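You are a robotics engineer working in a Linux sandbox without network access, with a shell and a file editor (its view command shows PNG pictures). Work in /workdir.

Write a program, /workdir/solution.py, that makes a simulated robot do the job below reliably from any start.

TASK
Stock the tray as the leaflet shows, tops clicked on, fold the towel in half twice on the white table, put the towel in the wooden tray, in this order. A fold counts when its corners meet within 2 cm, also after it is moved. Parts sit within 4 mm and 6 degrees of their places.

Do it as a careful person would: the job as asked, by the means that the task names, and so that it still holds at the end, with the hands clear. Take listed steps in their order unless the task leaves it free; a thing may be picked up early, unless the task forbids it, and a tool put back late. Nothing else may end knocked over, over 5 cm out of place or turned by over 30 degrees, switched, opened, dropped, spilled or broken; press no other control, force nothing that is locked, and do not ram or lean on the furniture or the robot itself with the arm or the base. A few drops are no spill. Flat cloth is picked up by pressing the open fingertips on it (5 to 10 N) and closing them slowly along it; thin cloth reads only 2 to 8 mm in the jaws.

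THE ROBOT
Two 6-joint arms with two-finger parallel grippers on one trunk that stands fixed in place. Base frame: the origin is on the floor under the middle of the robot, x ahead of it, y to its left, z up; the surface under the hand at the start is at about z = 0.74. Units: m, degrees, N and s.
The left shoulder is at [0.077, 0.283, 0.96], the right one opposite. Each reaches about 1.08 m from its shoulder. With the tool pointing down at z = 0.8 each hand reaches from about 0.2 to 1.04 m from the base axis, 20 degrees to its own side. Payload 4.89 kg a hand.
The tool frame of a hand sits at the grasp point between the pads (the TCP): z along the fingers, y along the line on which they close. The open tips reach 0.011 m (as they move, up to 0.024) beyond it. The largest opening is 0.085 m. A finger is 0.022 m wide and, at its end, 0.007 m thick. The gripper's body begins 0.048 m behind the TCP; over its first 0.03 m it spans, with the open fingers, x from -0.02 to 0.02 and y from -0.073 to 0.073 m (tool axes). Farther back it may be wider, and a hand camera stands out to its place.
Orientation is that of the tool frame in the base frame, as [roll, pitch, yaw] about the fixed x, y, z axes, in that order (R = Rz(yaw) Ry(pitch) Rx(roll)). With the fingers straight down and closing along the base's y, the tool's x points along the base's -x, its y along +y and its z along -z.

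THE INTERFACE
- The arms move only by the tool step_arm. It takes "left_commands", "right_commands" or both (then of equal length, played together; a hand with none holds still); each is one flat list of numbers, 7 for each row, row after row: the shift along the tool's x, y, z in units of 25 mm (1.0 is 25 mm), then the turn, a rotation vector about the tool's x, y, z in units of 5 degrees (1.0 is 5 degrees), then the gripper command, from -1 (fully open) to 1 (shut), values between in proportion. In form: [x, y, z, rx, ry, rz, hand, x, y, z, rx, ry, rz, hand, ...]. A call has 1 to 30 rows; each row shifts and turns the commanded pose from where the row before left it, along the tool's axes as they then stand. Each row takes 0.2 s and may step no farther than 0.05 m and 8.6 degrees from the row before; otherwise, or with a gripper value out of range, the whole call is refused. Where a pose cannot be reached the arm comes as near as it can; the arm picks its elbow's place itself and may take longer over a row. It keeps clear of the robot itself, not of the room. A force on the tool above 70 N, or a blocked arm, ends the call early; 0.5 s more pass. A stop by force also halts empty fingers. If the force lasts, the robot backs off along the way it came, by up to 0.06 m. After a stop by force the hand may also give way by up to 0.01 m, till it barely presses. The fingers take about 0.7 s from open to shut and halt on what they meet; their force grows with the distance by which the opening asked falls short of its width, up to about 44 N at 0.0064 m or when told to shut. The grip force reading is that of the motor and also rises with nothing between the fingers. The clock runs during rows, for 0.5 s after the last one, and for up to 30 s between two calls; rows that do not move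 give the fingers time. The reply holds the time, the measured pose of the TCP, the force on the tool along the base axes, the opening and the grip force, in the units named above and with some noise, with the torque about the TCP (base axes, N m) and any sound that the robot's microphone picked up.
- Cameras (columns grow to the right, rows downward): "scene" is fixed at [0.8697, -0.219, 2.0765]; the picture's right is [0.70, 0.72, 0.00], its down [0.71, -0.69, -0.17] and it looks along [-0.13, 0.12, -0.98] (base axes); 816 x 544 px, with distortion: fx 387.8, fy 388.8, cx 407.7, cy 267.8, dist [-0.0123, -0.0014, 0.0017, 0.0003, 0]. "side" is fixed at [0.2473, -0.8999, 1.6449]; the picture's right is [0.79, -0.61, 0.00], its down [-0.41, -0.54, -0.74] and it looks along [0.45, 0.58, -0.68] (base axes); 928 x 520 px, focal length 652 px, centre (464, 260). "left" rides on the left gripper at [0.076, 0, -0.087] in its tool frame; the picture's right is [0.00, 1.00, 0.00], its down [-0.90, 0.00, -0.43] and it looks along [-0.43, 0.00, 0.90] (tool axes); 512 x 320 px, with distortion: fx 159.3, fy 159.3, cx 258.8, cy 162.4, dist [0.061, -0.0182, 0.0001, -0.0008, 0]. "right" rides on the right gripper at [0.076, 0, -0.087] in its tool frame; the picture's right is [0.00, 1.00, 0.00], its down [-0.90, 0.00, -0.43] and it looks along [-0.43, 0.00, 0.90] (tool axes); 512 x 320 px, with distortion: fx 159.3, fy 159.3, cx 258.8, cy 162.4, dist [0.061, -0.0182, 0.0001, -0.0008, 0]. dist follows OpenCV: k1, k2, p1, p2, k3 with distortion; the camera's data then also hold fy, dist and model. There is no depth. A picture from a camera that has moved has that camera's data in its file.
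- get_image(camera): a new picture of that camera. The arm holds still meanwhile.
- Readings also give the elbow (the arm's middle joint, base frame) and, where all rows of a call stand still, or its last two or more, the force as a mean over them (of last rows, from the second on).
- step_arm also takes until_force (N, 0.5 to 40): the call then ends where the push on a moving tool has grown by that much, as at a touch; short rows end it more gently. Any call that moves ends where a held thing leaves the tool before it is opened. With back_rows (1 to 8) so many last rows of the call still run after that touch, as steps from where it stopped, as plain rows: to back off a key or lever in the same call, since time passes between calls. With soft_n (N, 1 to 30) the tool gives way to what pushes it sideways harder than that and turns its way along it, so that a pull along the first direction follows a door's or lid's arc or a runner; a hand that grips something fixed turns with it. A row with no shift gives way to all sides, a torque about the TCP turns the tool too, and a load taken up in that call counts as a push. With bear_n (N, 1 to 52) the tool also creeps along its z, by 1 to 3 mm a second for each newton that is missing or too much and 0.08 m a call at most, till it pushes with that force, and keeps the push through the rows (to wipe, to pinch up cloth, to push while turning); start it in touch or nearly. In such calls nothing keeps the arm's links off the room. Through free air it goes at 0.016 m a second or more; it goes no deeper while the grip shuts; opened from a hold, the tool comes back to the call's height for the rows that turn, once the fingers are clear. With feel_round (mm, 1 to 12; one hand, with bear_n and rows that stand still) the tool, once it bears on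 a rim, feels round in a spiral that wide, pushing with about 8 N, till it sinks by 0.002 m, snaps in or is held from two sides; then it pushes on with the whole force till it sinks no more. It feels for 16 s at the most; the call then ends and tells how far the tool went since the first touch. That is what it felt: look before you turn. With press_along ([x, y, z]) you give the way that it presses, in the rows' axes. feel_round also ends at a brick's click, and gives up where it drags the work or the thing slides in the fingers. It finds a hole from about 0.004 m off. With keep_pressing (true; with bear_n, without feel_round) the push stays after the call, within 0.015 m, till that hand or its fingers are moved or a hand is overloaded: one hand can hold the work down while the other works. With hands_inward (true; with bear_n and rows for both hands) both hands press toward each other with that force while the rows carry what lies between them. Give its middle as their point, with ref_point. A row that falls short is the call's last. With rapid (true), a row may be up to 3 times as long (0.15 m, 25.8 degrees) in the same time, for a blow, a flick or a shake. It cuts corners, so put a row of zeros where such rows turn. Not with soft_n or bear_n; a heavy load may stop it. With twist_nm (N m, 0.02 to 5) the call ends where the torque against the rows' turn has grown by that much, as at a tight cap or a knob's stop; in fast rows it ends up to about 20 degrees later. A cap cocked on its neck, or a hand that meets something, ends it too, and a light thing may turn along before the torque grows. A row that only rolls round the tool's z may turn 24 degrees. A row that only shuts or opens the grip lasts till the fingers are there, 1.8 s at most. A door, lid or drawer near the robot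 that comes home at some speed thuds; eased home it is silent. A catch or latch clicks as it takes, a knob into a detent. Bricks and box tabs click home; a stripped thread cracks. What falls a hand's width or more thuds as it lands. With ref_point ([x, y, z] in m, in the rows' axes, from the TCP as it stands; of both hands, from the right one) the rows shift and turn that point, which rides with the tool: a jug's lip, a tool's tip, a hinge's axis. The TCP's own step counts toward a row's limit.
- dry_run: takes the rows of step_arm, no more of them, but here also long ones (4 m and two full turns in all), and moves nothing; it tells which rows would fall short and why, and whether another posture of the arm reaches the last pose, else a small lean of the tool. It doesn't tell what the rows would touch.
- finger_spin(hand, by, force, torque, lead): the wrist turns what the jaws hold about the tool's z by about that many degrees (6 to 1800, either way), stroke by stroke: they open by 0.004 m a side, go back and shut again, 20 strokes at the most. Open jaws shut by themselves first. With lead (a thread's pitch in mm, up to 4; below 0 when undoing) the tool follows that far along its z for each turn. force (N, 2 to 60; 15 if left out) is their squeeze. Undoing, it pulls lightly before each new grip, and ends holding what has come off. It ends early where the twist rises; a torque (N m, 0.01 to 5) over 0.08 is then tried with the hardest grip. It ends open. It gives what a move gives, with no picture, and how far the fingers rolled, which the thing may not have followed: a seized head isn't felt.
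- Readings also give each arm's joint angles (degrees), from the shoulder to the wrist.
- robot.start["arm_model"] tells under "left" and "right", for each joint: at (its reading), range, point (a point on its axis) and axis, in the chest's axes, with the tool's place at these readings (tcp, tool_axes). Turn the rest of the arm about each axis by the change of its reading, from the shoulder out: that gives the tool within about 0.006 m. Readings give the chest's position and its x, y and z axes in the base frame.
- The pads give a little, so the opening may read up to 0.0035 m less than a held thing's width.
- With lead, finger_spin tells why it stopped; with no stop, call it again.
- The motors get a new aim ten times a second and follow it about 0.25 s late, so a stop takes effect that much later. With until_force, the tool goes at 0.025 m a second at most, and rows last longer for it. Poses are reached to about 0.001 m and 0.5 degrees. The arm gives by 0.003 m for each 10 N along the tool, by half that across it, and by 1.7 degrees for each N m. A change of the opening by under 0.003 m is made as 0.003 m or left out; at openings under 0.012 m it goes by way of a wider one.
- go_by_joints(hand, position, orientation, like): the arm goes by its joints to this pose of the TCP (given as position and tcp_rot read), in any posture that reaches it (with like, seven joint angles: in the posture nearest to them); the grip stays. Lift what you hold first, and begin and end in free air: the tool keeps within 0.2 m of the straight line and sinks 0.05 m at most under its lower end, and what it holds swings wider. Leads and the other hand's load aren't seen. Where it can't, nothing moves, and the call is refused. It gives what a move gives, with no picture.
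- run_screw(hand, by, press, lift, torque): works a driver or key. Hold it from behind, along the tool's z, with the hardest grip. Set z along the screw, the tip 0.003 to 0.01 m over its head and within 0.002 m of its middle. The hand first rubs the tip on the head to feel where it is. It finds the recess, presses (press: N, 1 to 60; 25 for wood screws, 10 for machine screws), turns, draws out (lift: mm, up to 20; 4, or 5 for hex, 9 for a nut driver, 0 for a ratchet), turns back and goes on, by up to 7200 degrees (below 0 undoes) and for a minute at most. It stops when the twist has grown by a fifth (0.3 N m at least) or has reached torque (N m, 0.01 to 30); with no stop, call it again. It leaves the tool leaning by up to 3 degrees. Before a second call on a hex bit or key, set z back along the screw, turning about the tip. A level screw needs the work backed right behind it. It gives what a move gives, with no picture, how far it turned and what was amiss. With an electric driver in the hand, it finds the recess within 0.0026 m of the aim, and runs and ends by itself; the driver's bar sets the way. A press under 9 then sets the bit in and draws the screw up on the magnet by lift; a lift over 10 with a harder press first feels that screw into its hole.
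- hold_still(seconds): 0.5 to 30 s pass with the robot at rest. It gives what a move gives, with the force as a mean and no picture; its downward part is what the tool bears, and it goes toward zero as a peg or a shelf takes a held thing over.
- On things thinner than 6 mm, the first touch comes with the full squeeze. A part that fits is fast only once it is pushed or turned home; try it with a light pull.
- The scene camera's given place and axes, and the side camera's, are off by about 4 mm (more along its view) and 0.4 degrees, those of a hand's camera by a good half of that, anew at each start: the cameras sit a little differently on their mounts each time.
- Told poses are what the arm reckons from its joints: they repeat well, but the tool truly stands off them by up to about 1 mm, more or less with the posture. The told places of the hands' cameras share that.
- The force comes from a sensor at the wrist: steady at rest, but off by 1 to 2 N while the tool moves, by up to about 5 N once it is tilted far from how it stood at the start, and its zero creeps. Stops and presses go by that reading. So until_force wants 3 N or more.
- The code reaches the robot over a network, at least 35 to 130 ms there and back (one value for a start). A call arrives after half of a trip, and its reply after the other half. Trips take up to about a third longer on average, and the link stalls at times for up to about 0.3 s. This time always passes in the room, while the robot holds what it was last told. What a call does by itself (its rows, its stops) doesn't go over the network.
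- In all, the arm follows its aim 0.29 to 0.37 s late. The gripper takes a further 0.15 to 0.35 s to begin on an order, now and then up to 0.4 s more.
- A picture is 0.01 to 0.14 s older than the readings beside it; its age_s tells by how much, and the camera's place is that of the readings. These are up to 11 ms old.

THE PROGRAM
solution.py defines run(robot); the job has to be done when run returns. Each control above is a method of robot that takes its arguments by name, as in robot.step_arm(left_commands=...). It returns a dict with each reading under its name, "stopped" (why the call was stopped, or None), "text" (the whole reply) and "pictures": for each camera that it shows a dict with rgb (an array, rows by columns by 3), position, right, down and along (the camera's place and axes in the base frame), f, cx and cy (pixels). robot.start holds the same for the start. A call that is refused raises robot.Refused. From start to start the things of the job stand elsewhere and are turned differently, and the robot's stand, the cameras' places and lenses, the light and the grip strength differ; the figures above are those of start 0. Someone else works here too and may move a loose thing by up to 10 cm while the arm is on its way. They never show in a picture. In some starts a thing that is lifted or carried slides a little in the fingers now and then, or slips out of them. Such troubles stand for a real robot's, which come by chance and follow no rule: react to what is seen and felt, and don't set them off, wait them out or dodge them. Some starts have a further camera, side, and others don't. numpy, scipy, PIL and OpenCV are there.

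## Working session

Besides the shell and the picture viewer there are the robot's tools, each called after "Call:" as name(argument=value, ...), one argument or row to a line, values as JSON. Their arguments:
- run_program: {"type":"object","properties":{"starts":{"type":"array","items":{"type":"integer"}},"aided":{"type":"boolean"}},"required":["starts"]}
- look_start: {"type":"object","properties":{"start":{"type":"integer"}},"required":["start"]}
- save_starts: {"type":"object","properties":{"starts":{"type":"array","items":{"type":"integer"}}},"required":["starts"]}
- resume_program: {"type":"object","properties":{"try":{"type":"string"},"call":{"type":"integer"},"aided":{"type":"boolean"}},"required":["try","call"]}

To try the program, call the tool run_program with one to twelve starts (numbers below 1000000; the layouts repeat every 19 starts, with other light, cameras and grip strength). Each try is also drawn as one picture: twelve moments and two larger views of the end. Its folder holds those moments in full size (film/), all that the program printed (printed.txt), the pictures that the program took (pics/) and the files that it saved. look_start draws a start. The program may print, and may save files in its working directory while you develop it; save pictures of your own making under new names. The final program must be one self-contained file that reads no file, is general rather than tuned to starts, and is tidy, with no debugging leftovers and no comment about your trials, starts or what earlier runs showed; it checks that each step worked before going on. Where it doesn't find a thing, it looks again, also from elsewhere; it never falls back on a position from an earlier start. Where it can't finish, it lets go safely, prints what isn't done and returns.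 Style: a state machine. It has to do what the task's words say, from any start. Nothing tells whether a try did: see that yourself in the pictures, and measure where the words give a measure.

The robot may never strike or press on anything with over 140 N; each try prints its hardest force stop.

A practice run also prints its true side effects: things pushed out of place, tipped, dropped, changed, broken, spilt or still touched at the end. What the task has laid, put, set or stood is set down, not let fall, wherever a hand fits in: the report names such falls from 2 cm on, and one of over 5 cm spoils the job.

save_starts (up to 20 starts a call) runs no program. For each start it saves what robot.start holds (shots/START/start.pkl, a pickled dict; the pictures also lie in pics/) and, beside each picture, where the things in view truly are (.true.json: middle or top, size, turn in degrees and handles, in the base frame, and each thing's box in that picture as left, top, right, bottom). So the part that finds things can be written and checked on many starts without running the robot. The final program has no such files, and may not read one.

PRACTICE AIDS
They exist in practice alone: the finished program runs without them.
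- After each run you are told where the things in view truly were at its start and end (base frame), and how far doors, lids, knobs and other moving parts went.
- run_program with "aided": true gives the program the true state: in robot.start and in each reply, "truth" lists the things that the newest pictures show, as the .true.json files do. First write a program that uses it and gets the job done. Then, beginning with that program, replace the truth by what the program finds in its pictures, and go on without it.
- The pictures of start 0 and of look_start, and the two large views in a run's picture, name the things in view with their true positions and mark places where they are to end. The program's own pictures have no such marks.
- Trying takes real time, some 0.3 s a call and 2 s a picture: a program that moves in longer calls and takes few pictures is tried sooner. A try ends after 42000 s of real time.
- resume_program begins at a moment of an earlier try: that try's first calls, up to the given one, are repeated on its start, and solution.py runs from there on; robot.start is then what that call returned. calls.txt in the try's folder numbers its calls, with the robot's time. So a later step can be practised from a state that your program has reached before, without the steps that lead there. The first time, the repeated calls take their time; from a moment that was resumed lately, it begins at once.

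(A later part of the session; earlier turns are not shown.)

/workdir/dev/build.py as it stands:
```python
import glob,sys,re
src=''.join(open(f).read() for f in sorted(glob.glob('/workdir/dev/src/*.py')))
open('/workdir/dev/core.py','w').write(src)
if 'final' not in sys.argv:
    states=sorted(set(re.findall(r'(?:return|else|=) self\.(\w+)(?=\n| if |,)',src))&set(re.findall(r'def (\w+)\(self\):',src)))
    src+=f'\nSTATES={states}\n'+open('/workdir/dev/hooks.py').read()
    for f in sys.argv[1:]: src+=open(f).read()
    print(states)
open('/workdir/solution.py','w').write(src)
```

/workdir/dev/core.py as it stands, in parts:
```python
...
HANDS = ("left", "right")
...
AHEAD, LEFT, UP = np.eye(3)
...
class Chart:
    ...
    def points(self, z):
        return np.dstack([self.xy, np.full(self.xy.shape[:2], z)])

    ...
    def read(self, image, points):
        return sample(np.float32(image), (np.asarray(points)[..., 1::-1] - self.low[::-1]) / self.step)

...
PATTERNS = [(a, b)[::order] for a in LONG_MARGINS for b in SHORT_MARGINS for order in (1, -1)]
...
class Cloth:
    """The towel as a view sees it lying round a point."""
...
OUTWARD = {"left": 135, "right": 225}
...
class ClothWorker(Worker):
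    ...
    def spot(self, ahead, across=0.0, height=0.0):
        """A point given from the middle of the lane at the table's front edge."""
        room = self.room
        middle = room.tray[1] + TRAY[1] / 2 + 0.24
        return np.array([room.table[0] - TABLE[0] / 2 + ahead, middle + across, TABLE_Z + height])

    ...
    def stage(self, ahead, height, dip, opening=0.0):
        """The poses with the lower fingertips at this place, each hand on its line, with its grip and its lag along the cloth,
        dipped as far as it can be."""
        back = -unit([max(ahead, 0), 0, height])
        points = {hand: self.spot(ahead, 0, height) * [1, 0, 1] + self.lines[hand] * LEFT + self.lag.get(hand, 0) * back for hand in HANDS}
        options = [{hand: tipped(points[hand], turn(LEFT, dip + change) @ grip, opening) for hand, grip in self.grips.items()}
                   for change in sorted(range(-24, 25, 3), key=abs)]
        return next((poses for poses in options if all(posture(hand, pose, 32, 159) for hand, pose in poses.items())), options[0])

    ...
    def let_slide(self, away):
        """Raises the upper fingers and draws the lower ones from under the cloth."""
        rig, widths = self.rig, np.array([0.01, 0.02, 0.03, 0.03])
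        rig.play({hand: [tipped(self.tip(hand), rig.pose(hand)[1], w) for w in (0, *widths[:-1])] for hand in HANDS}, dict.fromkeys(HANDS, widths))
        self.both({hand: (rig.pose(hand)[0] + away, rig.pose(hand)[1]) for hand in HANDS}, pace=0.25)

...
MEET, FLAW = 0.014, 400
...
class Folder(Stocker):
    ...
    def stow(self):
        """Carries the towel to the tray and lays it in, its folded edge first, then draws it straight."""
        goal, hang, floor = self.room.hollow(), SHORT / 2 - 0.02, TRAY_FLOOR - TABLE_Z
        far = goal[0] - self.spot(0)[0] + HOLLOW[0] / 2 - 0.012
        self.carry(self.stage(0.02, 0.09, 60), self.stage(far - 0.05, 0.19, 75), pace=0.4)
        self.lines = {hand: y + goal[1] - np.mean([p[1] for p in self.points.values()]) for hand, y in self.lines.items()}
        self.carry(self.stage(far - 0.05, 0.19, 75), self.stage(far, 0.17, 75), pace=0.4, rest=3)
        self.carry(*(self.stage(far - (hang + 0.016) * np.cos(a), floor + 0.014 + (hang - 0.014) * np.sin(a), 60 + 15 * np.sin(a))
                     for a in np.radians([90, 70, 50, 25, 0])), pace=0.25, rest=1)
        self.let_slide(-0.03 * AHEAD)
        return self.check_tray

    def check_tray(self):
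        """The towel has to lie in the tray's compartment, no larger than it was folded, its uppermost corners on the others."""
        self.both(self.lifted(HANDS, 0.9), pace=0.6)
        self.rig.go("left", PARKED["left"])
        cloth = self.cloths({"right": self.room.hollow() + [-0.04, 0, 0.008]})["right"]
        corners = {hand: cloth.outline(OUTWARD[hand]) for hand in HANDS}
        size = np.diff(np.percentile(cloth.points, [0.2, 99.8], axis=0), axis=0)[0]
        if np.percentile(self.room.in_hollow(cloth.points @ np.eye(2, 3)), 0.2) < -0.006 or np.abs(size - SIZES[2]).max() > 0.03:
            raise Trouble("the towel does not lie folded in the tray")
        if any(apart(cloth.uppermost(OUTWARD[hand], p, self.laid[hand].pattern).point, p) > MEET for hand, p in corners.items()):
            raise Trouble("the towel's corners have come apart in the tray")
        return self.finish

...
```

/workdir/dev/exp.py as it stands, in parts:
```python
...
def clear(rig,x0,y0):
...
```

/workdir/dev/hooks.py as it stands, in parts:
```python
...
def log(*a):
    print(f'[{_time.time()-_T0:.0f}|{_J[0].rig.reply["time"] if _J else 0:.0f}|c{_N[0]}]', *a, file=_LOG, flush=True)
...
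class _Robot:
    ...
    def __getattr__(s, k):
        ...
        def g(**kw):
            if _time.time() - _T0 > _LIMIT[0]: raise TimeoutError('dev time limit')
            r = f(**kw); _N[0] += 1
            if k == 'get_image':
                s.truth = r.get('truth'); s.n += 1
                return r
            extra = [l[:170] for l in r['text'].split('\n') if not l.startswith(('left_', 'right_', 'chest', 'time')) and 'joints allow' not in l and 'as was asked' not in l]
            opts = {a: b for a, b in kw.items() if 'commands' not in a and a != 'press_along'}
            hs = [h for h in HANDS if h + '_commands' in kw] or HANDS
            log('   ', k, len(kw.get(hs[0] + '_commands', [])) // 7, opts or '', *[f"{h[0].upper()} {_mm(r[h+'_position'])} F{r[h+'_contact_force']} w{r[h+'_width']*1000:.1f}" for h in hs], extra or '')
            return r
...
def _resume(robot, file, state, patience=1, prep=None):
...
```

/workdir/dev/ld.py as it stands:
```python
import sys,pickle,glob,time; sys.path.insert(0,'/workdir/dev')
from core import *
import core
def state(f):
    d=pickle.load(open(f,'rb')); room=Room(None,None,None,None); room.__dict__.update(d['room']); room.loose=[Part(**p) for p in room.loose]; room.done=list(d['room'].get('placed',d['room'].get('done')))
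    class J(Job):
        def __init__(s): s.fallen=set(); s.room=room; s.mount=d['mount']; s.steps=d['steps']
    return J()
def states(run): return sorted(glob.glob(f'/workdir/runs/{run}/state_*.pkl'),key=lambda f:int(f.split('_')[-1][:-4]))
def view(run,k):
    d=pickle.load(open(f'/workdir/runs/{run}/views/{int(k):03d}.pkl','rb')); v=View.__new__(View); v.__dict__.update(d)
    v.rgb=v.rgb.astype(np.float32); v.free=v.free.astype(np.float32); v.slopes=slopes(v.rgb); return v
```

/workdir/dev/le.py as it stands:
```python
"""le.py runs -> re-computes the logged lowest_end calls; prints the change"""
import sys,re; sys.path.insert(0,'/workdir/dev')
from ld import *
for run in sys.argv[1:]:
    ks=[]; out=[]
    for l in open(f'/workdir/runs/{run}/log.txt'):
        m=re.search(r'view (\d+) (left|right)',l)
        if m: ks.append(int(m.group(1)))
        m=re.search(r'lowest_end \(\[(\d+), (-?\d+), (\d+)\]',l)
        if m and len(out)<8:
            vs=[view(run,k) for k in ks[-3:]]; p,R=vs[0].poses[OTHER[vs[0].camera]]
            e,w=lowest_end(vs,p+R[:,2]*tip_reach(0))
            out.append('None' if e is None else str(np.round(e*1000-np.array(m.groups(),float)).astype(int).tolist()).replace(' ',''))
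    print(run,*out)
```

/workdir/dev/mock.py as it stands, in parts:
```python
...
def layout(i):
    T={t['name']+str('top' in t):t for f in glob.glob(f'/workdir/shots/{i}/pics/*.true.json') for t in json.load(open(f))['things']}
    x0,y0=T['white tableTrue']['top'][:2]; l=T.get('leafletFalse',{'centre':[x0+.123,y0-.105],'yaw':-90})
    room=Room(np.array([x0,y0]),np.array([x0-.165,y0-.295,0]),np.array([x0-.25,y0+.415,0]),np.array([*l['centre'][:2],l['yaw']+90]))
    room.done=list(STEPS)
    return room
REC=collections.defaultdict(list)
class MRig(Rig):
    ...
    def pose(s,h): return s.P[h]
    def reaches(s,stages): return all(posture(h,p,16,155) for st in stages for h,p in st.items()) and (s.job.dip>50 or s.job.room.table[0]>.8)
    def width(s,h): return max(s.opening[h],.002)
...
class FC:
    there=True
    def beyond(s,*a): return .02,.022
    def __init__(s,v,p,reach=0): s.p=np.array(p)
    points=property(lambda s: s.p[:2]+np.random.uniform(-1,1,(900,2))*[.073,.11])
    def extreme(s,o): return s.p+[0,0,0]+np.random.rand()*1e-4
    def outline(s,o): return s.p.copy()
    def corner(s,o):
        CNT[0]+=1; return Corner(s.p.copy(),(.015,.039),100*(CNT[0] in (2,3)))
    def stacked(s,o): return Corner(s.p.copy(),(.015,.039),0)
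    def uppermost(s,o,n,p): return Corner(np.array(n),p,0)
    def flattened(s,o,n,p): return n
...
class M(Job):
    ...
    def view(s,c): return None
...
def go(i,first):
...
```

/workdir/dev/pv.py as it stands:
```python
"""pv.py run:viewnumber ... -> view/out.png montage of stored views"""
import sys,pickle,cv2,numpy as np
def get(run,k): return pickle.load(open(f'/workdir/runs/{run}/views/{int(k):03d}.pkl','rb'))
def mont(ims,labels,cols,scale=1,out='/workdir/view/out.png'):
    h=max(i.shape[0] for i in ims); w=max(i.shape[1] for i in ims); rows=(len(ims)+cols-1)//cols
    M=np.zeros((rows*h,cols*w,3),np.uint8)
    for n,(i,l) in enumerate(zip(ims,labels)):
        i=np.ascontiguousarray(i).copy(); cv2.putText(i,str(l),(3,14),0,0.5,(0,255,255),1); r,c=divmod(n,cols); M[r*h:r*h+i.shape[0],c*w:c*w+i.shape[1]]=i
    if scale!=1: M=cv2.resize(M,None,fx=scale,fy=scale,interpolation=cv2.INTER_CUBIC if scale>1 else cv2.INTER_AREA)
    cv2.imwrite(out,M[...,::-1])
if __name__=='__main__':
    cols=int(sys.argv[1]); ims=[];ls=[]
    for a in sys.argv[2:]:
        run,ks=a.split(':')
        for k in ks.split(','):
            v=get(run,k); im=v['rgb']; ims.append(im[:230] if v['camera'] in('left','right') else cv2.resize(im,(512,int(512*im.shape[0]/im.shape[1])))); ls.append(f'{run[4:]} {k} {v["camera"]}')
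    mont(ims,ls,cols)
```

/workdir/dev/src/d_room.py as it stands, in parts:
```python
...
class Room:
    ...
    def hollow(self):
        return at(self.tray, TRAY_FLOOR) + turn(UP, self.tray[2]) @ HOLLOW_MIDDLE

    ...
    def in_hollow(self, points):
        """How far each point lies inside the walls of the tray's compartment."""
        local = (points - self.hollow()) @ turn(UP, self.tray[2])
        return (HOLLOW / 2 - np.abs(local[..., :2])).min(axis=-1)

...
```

```bash
cd /workdir && sed -i "s/posture(h,p,16,155)/posture(h,p,16,157)/; s/s.p\[:2\]+np.random.uniform(-1,1,(900,2))/s.p[:2]+[.04,0]+np.random.uniform(-1,1,(900,2))/" dev/mock.py && python dev/mock.py 2>&1 | tail -50; python - <<'E'
import sys; sys.path.insert(0,'dev')
from ld import *
v=view('017_start9',172); J=state(states('017_start9')[-1])
c=Cloth(v,J.room.hollow()+[-.04,0,.008])
print(np.percentile(J.room.in_hollow(c.points@np.eye(2,3)),0.2), np.diff(np.percentile(c.points,[.2,99.8],axis=0),axis=0))
for h in HANDS:
    p=c.outline(OUTWARD[h]); print(h,p-J.spot(0),[(pt,np.round(1000*(c.uppermost(OUTWARD[h],p,pt).point-p)[:2]),c.uppermost(OUTWARD[h],p,pt).flaw) for pt in PATTERNS[:8]])
E
grep "uppermost" runs/017_start9/log.txt; python dev/le.py 017_start9 017_start11 017_start2 017_start5 017_start15 017_start18 017_start4
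```

```text
time 318.2000000000002
gather       l sh -31@0   el 29@18  111@0   nod 53@18  144@8   j5 90@0   90@0    roll -10@3    17@0    d 300@0   things 9@3     table 27@0    arms 293@0   step 13@18
gather       r sh -29@0   el 56@7   118@0   nod 81@0   148@0   j5 90@0   90@0    roll -20@0    17@16   d 310@0   things 9@18    table 27@0    arms 293@0   step 9@1
hang         l sh -36@1   el 28@3   135@1   nod 81@7   204@0   j5 89@0   115@1   roll 0@0      22@1    d 266@1   things 14@3    table 55@0    arms 146@16  step 9@1
hang         r sh -35@3   el 25@1   128@3   nod 82@8   203@0   j5 70@3   92@1    roll -20@0    2@0     d 276@3   things 41@16   table 55@16   arms 146@16  step 10@16
take_tip     r sh 3@3     el 46@16  119@3   nod 155@1  243@18  j5 27@7   123@0   roll -26@3    9@3     d 421@3   things 19@16   table 126@1   arms 80@3    step 15@3
swap         l sh 2@1     el 37@3   101@1   nod 114@1  201@8   j5 65@0   144@7   roll -1@0     24@1    d 477@1   things 88@3    table 399@3   arms 46@17   step 10@1
swap         r sh 12@3    el 34@1   90@3    nod 123@3  192@3   j5 41@16  116@17  roll -7@3     4@17    d 554@3   things 294@0   table 421@0   arms 46@17   step 10@3
take_tip     l sh -9@1    el 86@0   133@1   nod 157@1  254@1   j5 54@1   159@16  roll -10@1    32@1    d 327@1   things 45@7    table 77@18   arms 65@1    step 18@1
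lay_diagonal l sh -34@8   el 34@18  140@0   nod 81@8   234@1   j5 78@0   150@16  roll 0@0      79@16   d 289@8   things 54@18   table 122@0   arms 213@1   step 11@16
lay_diagonal r sh -21@0   el 31@7   134@0   nod 85@7   222@18  j5 36@7   115@1   roll -48@3    1@1     d 363@0   things 51@3    table 122@0   arms 213@1   step 9@16
take_flap    l sh 23@8    el 33@7   104@8   nod 91@7   139@8   j5 90@0   102@0   roll -29@3    65@16   d 602@8   things 69@18   table 29@0    arms 65@1    step 12@0
take_flap    r sh 32@0    el 27@1   97@0    nod 94@18  135@0   j5 78@0   90@1    roll -48@18   41@16   d 648@0   things 25@18   table 29@3    arms 44@16   step 13@16
spread       l sh -27@17  el 33@18  144@17  nod 66@1   144@17  j5 90@0   103@1   roll 23@3     65@16   d 326@17  things 51@3    table 53@1    arms 40@16   step 6@7
spread       r sh -20@0   el 15@7   138@0   nod 66@18  145@0   j5 78@0   90@1    roll -48@18   -14@16  d 373@0   things 31@1    table 53@17   arms 40@16   step 7@1
leave_flat   l sh 12@17   el 21@7   124@17  nod 84@7   141@17  j5 90@8   107@3   roll 32@3     92@1    d 492@17  things 91@7    table 37@3    arms 108@17  step 9@7
leave_flat   r sh 16@0    el 23@7   119@0   nod 89@7   142@0   j5 72@1   90@8    roll -86@18   -25@16  d 524@0   things 9@18    table 37@0    arms 108@17  step 7@7
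take_edge    l sh -5@8    el 15@7   157@8   nod 78@7   243@0   j5 75@8   108@1   roll -24@3    94@1    d 274@0   things 81@0    table 22@0    arms 60@3    step 34@16
take_edge    r sh 1@0     el 18@7   152@0   nod 84@7   237@3   j5 73@0   115@8   roll -86@18   79@16   d 299@3   things 29@18   table 22@0    arms 60@3    step 28@3
lay_out      l sh -23@8   el 38@18  156@0   nod 72@8   222@0   j5 78@8   108@1   roll 65@3     94@1    d 284@0   things 49@3    table 45@0    arms 108@17  step 17@0
lay_out      r sh -19@0   el 37@1   152@0   nod 74@16  217@0   j5 75@0   111@8   roll -86@18   -51@8   d 309@3   things 9@3     table 45@0    arms 108@17  step 16@3
fold_over    l sh 9@8     el 38@18  153@16  nod 90@18  229@0   j5 74@8   105@0   roll 64@3     92@1    d 301@0   things 102@0   table 24@1    arms 108@8   step 7@0
fold_over    r sh 10@0    el 37@1   153@0   nod 90@16  231@0   j5 75@0   113@8   roll -86@18   -54@16  d 294@0   things 10@7    table 24@1    arms 108@8   step 7@0
check_fold   l sh -1@8    el 85@7   153@0   nod 113@7  216@0   j5 73@8   105@1   roll -17@3    90@1    d 301@0   things 105@3   table 81@1    arms 99@8    step 14@0
check_fold   r sh 3@0     el 82@1   154@0   nod 112@1  217@0   j5 79@18  113@8   roll -85@18   25@16   d 294@0   things 97@3    table 81@1    arms 99@8    step 15@0
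turn_round   l sh 2@8     el 29@7   139@8   nod 95@7   172@8   j5 91@3   102@0   roll -67@3    41@1    d 411@8   things 76@7    table 25@0    arms 165@7   step 9@0
turn_round   r sh 11@0    el 56@7   127@0   nod 104@7  167@0   j5 78@0   88@0    roll -37@18   79@16   d 485@0   things 52@0    table 25@0    arms 165@7   step 8@0
stow         l sh 3@8     el 0@7    157@8   nod 100@7  224@0   j5 76@0   105@1   roll 43@0     89@1    d 287@8   things 0@0     table 38@0    arms 119@3   step 21@18
stow         r sh 0@0     el 80@1   160@8   nod 125@7  220@3   j5 58@0   97@1    roll -139@0   -57@16  d 279@8   things 0@0     table 38@0    arms 119@3   step 8@3
check_tray   l sh -31@0   el 60@18  122@8   nod 80@0   175@16  j5 75@0   90@0    roll 4@3      56@1    d 300@0   things 9@3     table 68@0    arms 119@3   step 10@0
check_tray   r sh -16@8   el 77@7   159@8   nod 110@7  190@16  j5 58@0   91@1    roll -139@0   2@1     d 279@8   things 19@0    table 68@0    arms 119@3   step 14@0
finish       l sh -31@0   el 111@0  111@0   nod 80@0   80@0    j5 90@0   90@0    roll 17@0     17@0    d 300@0   things 9@3     table 434@0   arms 486@0   step 0@0
finish       r sh -29@0   el 83@7   116@0   nod 81@0   117@8   j5 90@0   90@0    roll -20@0    2@1     d 310@0   things 131@8   table 243@7   arms 486@0   step 7@0
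0.020991651561607566 [[0.13  0.226]]
left [ 0.07615315 -0.26806184  0.014     ] [((0.0075, 0.015), array([  3., -30.]), np.int64(48)), ((0.015, 0.0075), array([ 10., -22.]), np.int64(0)), ((0.0075, 0.0305), array([-13., -31.]), np.int64(354)), ((0.0305, 0.0075), array([ 9., -7.]), np.int64(0)), ((0.039, 0.015), array([2., 1.]), np.int64(97)), ((0.015, 0.039), array([-22., -23.]), np.int64(550)), ((0.039, 0.0305), array([-14.,   1.]), np.int64(422)), ((0.0305, 0.039), array([-22.,  -8.]), np.int64(562))]
right [ 0.07345315 -0.49736184  0.014     ] [((0.0075, 0.015), array([16., 28.]), np.int64(0)), ((0.015, 0.0075), array([ 8., 36.]), np.int64(67)), ((0.0075, 0.0305), array([16., 13.]), np.int64(0)), ((0.0305, 0.0075), array([-7., 37.]), np.int64(476)), ((0.039, 0.015), array([-15.,  29.]), np.int64(655)), ((0.015, 0.039), array([9., 5.]), np.int64(115)), ((0.039, 0.0305), array([-15.,  14.]), np.int64(739)), ((0.0305, 0.039), array([-7.,  5.]), np.int64(657))]
[3363|1280|c598]   uppermost 135 [597, 164, 744] [39, 30] flaw 6 c2 err [-2, 2, 3]
[3363|1280|c598]   uppermost 225 [595, -131, 744] [30, 8] flaw 0 c0 err [0, -3, -1]
[3575|1348|c638]   uppermost 135 [563, 137, 747] [35, 58] flaw 8 c3 err [-1, 7, 1]
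[3575|1348|c638]   uppermost 225 [562, -96, 747] [58, 40] flaw 0 c2 err [4, -220, 4]
017_start9 [-1,-6,0] [0,0,0] [0,0,0] [0,0,0] [0,-1,0] [1,0,0] [0,0,0] [0,0,0]
017_start11 [0,0,0] [0,0,0] [0,0,0] [0,0,0] [0,0,0] [0,0,0] [0,0,0] [0,0,0]
017_start2 [0,0,0] [0,0,0] [0,0,0] [0,0,0] [0,0,0] [0,0,0] [0,0,0] [0,0,0]
017_start5
017_start15 [0,0,0] [0,0,0] [0,0,0] [0,0,0] [0,0,0] [0,0,0] [0,0,0] [0,0,0]
017_start18 [0,0,0] [0,0,0] [0,0,0] [0,0,0] [0,0,0] [0,0,0] [0,0,0] [0,-1,1]
017_start4 [0,0,0] [0,0,0] [0,0,0] [0,0,0] [0,0,0] [0,0,0] [0,0,0] [0,0,0]
```

```bash
cd /workdir && cat > dev/t_stow.py <<'E'
import sys; sys.path.insert(0,'/workdir/dev')
from mock import *
import mock
for i in range(19):
    r=layout(i); print(i,np.round(r.table,3),end='; ')
print()
for i in [int(a) for a in sys.argv[1:]]:
    REC.clear(); go(i,'left')
    L,R=np.array(REC['stow','left']),np.array(REC['stow','right'])
    print(i,'el L',*np.round(L[20::2,2]).astype(int)); print('  things L',*np.round(L[20::2,7]).astype(int)); print('  things R',*np.round(R[20::2,7]).astype(int))
E
python dev/t_stow.py 7 18 0 1
```

```text
0 [ 0.734 -0.07 ]; 1 [0.884 0.03 ]; 2 [ 0.834 -0.07 ]; 3 [ 0.784 -0.12 ]; 4 [ 0.784 -0.02 ]; 5 [0.884 0.03 ]; 6 [ 0.884 -0.02 ]; 7 [ 0.934 -0.07 ]; 8 [ 0.734 -0.02 ]; 9 [ 0.884 -0.07 ]; 10 [ 0.834 -0.07 ]; 11 [ 0.834 -0.12 ]; 12 [ 0.784 -0.12 ]; 13 [ 0.834 -0.07 ]; 14 [ 0.834 -0.12 ]; 15 [ 0.884 -0.07 ]; 16 [0.784 0.03 ]; 17 [ 0.734 -0.02 ]; 18 [ 0.884 -0.12 ]; 
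7 el L 76 72 68 64 59 52 45 35 12 0 0 0 0 5 20 27 32 34 35 35 36 40 45 51 56 59 62 62 60 61 64
  things L 213 230 201 170 143 120 106 100 75 46 46 44 42 41 40 40 38 45 58 71 87 90 78 64 50 37 15 11 11 10 0
  things R 123 106 100 103 101 108 124 140 120 99 99 96 90 84 78 72 66 70 77 85 95 90 78 64 50 37 15 11 11 10 0
18 el L 80 76 72 67 61 55 47 37 21 0 0 0 0 0 18 33 37 40 46 51 55 58 59 58 56 60
  things L 181 201 202 171 143 121 107 101 81 58 46 46 39 42 60 80 94 84 70 57 43 27 15 11 15 5
  things R 123 106 100 104 101 108 124 141 125 107 99 99 77 67 78 91 94 84 70 57 43 27 15 11 15 5
0 el L 105 101 96 91 86 80 73 66 61 58 58 60 62 66 70 74 77 80 83 85 86 87 87 86 88
  things L 187 205 200 169 141 118 105 99 65 46 46 39 42 63 84 93 83 69 56 42 27 15 11 15 5
  things R 122 105 100 102 100 108 125 139 112 99 99 78 68 79 93 93 83 69 56 42 27 15 11 15 5
1 el L 91 88 85 81 76 71 65 59 52 48 48 49 53 58 64 69 74 78 82 85 87 87 87 86 88
  things L 248 233 200 169 141 118 105 99 65 46 46 39 42 63 84 93 83 69 56 42 27 15 11 15 5
  things R 122 105 100 102 100 108 125 139 112 99 99 78 68 79 93 93 83 69 56 42 27 15 11 15 5
```

```bash
cd /workdir && python - <<'E'
import sys; sys.path.insert(0,'dev'); from ed import *
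sub('g_clothworker','range(-24, 25, 3)','range(-45, 25, 3)')
sub('i_towel','(hang + 0.016) * np.cos(a)','(hang + 0.01) * np.cos(a)')
sub('i_towel','self.let_slide(-0.03 * AHEAD)','self.let_slide(-0.032 * AHEAD)')
sub('i_towel','p) > MEET for hand, p in corners','p) > MEET + 0.004 for hand, p in corners')
E
python dev/build.py >/dev/null; python dev/t_stow.py 7 18 14 11; python dev/mock.py | grep -E "^(spread|stow|leave|lay_|fold|take_e|[0-9])"
```

```text
0 [ 0.734 -0.07 ]; 1 [0.884 0.03 ]; 2 [ 0.834 -0.07 ]; 3 [ 0.784 -0.12 ]; 4 [ 0.784 -0.02 ]; 5 [0.884 0.03 ]; 6 [ 0.884 -0.02 ]; 7 [ 0.934 -0.07 ]; 8 [ 0.734 -0.02 ]; 9 [ 0.884 -0.07 ]; 10 [ 0.834 -0.07 ]; 11 [ 0.834 -0.12 ]; 12 [ 0.784 -0.12 ]; 13 [ 0.834 -0.07 ]; 14 [ 0.834 -0.12 ]; 15 [ 0.884 -0.07 ]; 16 [0.784 0.03 ]; 17 [ 0.734 -0.02 ]; 18 [ 0.884 -0.12 ]; 
7 el L 76 73 69 64 59 52 45 35 35 35 34 34 34 34 34 35 34 38 41 48 53 57 60 61 60 58 62
  things L 213 230 202 171 143 121 107 100 82 59 48 48 41 41 53 65 77 94 84 70 56 42 29 17 13 17 8
  things R 123 106 100 103 100 108 124 141 125 106 98 98 77 67 74 81 89 94 84 70 56 42 29 17 13 17 8
18 el L 80 76 72 67 61 54 46 36 34 32 32 33 33 34 34 34 33 35 38 45 50 54 57 58 57 55 59
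  things L 181 201 201 171 143 121 107 101 76 48 48 43 38 46 55 65 76 95 86 71 57 43 30 17 13 17 8
  things R 123 106 100 103 101 108 125 141 120 98 98 87 66 70 75 81 88 95 86 71 57 43 30 17 13 17 8
14 el L 86 81 76 70 64 56 47 36 34 33 33 32 33 36 40 47 52 57 61 63 65 65 64 65 67
  things L 176 195 200 169 142 119 105 100 66 47 47 40 44 66 87 90 78 64 50 37 17 13 14 13 2
  things R 122 105 100 103 100 108 124 140 113 99 99 77 69 81 94 90 78 64 50 37 17 13 14 13 2
11 el L 86 81 76 70 64 56 47 36 34 33 33 32 33 36 40 47 52 57 61 63 65 65 64 65 67
  things L 176 195 200 169 142 119 105 100 66 47 47 40 44 66 87 90 78 64 50 37 17 13 14 13 2
  things R 122 105 100 103 100 108 124 140 113 99 99 77 69 81 94 90 78 64 50 37 17 13 14 13 2
lay_diagonal l sh -34@8   el 34@3   140@0   nod 81@8   232@16  j5 64@0   149@1   roll 0@0      79@16   d 289@8   things 54@18   table 122@0   arms 205@16  step 11@1
lay_diagonal r sh -21@0   el 31@7   134@0   nod 85@7   220@0   j5 35@18  115@1   roll -48@3    2@16    d 363@0   things 51@3    table 122@0   arms 205@16  step 9@18
spread       l sh -27@8   el 33@18  144@8   nod 69@16  144@8   j5 90@0   103@1   roll 23@3     65@16   d 326@8   things 51@3    table 53@16   arms 40@16   step 6@7
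spread       r sh -20@0   el 15@7   138@0   nod 66@18  145@0   j5 78@0   90@1    roll -48@18   -14@16  d 373@0   things 31@3    table 53@18   arms 40@16   step 7@1
leave_flat   l sh 12@8    el 21@7   124@8   nod 84@7   141@8   j5 90@8   107@3   roll 32@3     92@1    d 492@8   things 91@7    table 37@3    arms 108@8   step 9@7
leave_flat   r sh 16@0    el 23@7   119@0   nod 89@7   142@0   j5 72@1   90@8    roll -86@18   -25@16  d 524@0   things 9@1     table 37@0    arms 108@8   step 7@7
take_edge    l sh -5@8    el 15@7   157@8   nod 78@7   243@0   j5 75@8   108@1   roll -24@3    94@1    d 274@0   things 81@3    table 22@0    arms 60@3    step 34@16
take_edge    r sh 1@0     el 18@7   152@0   nod 84@7   237@3   j5 73@0   115@8   roll -86@18   79@16   d 299@3   things 29@1    table 22@0    arms 60@3    step 28@3
lay_out      l sh -23@8   el 38@18  156@0   nod 72@8   222@0   j5 78@8   108@1   roll 65@3     94@1    d 284@0   things 49@3    table 45@0    arms 108@8   step 17@0
lay_out      r sh -19@0   el 37@1   152@0   nod 74@16  217@0   j5 75@0   111@8   roll -86@18   -51@8   d 309@3   things 9@3     table 45@0    arms 108@8   step 16@3
fold_over    l sh 9@8     el 38@18  153@16  nod 90@18  229@0   j5 74@8   105@0   roll 64@3     92@1    d 301@0   things 102@0   table 24@1    arms 108@8   step 7@0
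fold_over    r sh 10@0    el 37@1   153@0   nod 90@16  231@0   j5 75@0   113@8   roll -86@18   -54@16  d 294@0   things 10@7    table 24@1    arms 108@8   step 7@0
stow         l sh 3@8     el 32@18  157@8   nod 116@3  224@0   j5 76@0   105@1   roll 43@0     89@1    d 287@8   things 2@0     table 38@0    arms 119@3   step 9@0
stow         r sh 0@0     el 80@1   159@8   nod 127@3  220@3   j5 57@18  97@1    roll -138@0   -57@16  d 283@8   things 2@0     table 38@0    arms 119@3   step 8@3
```

```bash
cd /workdir && python - <<'E'
import sys; sys.path.insert(0,'dev'); from ed import *
sub('i_towel','60 + 15 * np.sin(a)','64 + 11 * np.sin(a)')
sub('i_towel','self.let_slide(-0.032 * AHEAD)','self.let_slide([-0.032, 0, 0.003])')
E
cat > dev/r.py <<'E'
MEET, FLAW = 0.03, 1e9
def run(robot):
    _resume(robot, '017_start11/state_352.pkl', 'spread', 1, lambda job: setattr(job, 'holder', 'left'))
E
python dev/build.py dev/r.py >/dev/null
```

```text
(no output)
```

Call:
resume_program(
  try="017_start11",
  call=352,
  aided=true,
)

```text
start 11: the program ran to its end; ended at 803 s after 30 calls; force stops 0; side effects: none; picture: runs/021_start11/film.png
truly, at the start (base frame, m): oil cruet middle [0.589, -0.002, 0.791], turned 178.0 degrees; vinegar cruet middle [0.716, 0.213, 0.791], turned 112.0 degrees; salt shaker middle [0.601, 0.193, 0.77], turned -156.0 degrees; pepper shaker middle [0.978, 0.245, 0.77], turned -63.0 degrees; pourer middle [0.583, 0.411, 0.75], turned 151.0 degrees; pourer middle [0.882, 0.254, 0.75], turned 8.0 degrees; shaker top middle [0.803, 0.297, 0.748], turned -170.0 degrees; shaker top middle [0.72, 0.305, 0.748], turned -45.0 degrees; towel middle [0.731, -0.011, 0.762], its own corners [[0.664, -0.118, 0.741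], [0.763, -0.12, 0.748], [0.828, 0.11, 0.77], [0.638, 0.068, 0.743]], 25% lying open; white table top [0.834, -0.12, 0.74], turned -90.0 degrees; wooden tray top [0.635, -0.415, 0.746], turned -90.0 degrees; wooden tray middle [0.669, -0.415, 0.753], turned -90.0 degrees; pourer holder middle [0.584, 0.295, 0.75], turned -90.0 degrees
truly, at the end (base frame, m): oil cruet middle [0.774, -0.313, 0.797], turned -168.0 degrees; vinegar cruet middle [0.773, -0.379, 0.797], turned 127.0 degrees; salt shaker middle [0.773, -0.446, 0.776], turned -136.0 degrees; pepper shaker middle [0.773, -0.512, 0.776], turned -46.0 degrees; pourer middle [0.773, -0.379, 0.862], turned -170.0 degrees; pourer middle [0.774, -0.313, 0.862], turned 171.0 degrees; shaker top middle [0.773, -0.446, 0.807], turned -148.0 degrees; shaker top middle [0.773, -0.512, 0.807], turned -36.0 degrees; towel middle [0.587, -0.027, 0.745], its own corners [[0.583, 0.045, 0.78], [0.661, -0.097, 0.762], [0.472, -0.178, 0.742], [0.466, 0.111, 0.732]], 45% lying open; white table top [0.834, -0.12, 0.74], turned -90.0 degrees; wooden tray top [0.637, -0.41, 0.746], turned -91.0 degrees; pourer holder middle [0.584, 0.295, 0.75], turned -90.0 degrees; wooden tray middle [0.671, -0.41, 0.753], turned -91.0 degrees
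+ '_commands', [])) // 7, opts or '', *[f"{h[0].upper()} {_mm(r[h+'_position'])} F{r[h+'_contact_force']} w{r[h+'_width']*1000:.1f}" for h in hs], extra or '')
                                                                                                 ~^^^^^^^^^^^^^^^
KeyError: 'left_position'
```

```bash
cd /workdir && python - <<'E'
s=open('dev/hooks.py').read()
s=s.replace("            extra = [l[:170]","            if k == 'dry_run':\n                log('    dry_run', r['text'][:150]); return r\n            extra = [l[:170]")
open('dev/hooks.py','w').write(s)
E
grep -v "step_arm\|view " runs/021_start11/log.txt | cut -c1-200 | head -30; ls runs/021_start11/*.pkl; c=$(grep "STATE take_edge" runs/021_start11/log.txt | grep -o "|c[0-9]*" | tr -d '|c' | head -1); python dev/at.py 2 top 021_start11:$c
```

```text
[1|746|c0] STATE spread []
[46|755|c3]   stretch 212
[141|775|c8]   TRUE [[133,165,151],[181,-55,153],[58,-113,1],[95,177,1]] L:c0[22, 0, -30] R:c1[-2, 18, 14]
[141|775|c8] STATE leave_flat []
[170|781|c12]   TRUE [[232,125,62],[256,-59,21],[58,-113,1],[97,178,1]]
[170|781|c12] STATE take_edge []
[176|784|c15]   corner 135 [583, 146, 741] (0.0075, 0.015) flaw 0 c3 err [1, -3, 0]
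[176|784|c15]   corner 225 [542, -141, 741] (0.015, 0.039) flaw 0 c2 err [-1, 1, 0]
[200|794|c22]   flattened 135 [480, 117, 741] near [474, 115, 741] c3 err [5, 3, 0]
[200|794|c22]   flattened 225 [474, -179, 741] near [474, -180, 741] c2 err [-1, 0, 0]
[216|803|c29]   flattened 135 [469, 115, 741] near [465, 115, 741] c3 err [3, 4, 9]
[216|803|c29]   flattened 225 [471, -178, 741] near [468, -178, 741] c2 err [-1, 0, -1]
[216|803|c30] Traceback (most recent call last):
  File "solution.py", line 2152, in _resume
    try: job.run()
         ~~~~~~~^^
  File "solution.py", line 2007, in run
    state = state()
  File "solution.py", line 2137, in g
    _dump(self, f'state_{_N[0]}.pkl'); return f(self)
                                              ~^^^^^^
  File "solution.py", line 2064, in g
    try: r = f(self, *a, **k)
             ~^^^^^^^^^^^^^^^
  File "solution.py", line 2064, in g
    try: r = f(self, *a, **k)
             ~^^^^^^^^^^^^^^^
  File "solution.py", line 1909, in take_edge
    if self.scoop({hand: p[1] - 0.022 * SIDE[hand] for hand, p in self.points.items()}):
       ~~~~~~~~~~^^^^^^^^^^^^^^^^^^^^^^^^^^^^^^^^^^^^^^^^^^^^^^^^^^^^^^^^^^^^^^^^^^^^^^
runs/021_start11/state_0.pkl
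runs/021_start11/state_12.pkl
```

View /workdir/view/out.png

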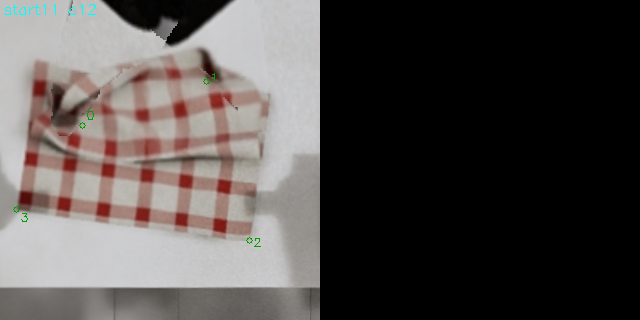

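```bash
cd /workdir && python dev/build.py dev/r.py >/dev/null
```

```text
(no output)
```

Call:
resume_program(
  try="017_start11",
  call=352,
  aided=true,
)

```text
start 11: the program ran to its end; ended at 1372 s after 320 calls; force stops 0; side effects: none; picture: runs/022_start11/film.png
truly, at the start (base frame, m): oil cruet middle [0.589, -0.002, 0.791], turned 178.0 degrees; vinegar cruet middle [0.716, 0.213, 0.791], turned 112.0 degrees; salt shaker middle [0.601, 0.193, 0.77], turned -156.0 degrees; pepper shaker middle [0.978, 0.245, 0.77], turned -63.0 degrees; pourer middle [0.583, 0.411, 0.75], turned 151.0 degrees; pourer middle [0.882, 0.254, 0.75], turned 8.0 degrees; shaker top middle [0.803, 0.297, 0.748], turned -170.0 degrees; shaker top middle [0.72, 0.305, 0.748], turned -45.0 degrees; towel middle [0.731, -0.011, 0.762], its own corners [[0.664, -0.118, 0.741], [0.763, -0.12, 0.748], [0.828, 0.11, 0.77], [0.638, 0.068, 0.743]], 25% lying open; white table top [0.834, -0.12, 0.74], turned -90.0 degrees; wooden tray top [0.635, -0.415, 0.746], turned -90.0 degrees; wooden tray middle [0.669, -0.415, 0.753], turned -90.0 degrees; pourer holder middle [0.584, 0.295, 0.75], turned -90.0 degrees
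truly, at the end (base frame, m): oil cruet middle [0.774, -0.313, 0.797], turned -168.0 degrees; vinegar cruet middle [0.773, -0.379, 0.797], turned 127.0 degrees; salt shaker middle [0.773, -0.446, 0.776], turned -136.0 degrees; pepper shaker middle [0.773, -0.512, 0.776], turned -46.0 degrees; pourer middle [0.773, -0.379, 0.862], turned -170.0 degrees; pourer middle [0.774, -0.313, 0.862], turned 171.0 degrees; shaker top middle [0.773, -0.446, 0.807], turned -148.0 degrees; shaker top middle [0.773, -0.512, 0.807], turned -36.0 degrees; towel middle [0.633, -0.405, 0.75], its own corners [[0.566, -0.294, 0.748], [0.573, -0.3, 0.751], [0.58, -0.295, 0.753], [0.567, -0.292, 0.747]], 27% lying open; white table top [0.834, -0.12, 0.74], turned -90.0 degrees; wooden tray top [0.637, -0.41, 0.746], turned -91.0 degrees
the towel's near edge does not lie as it should
```

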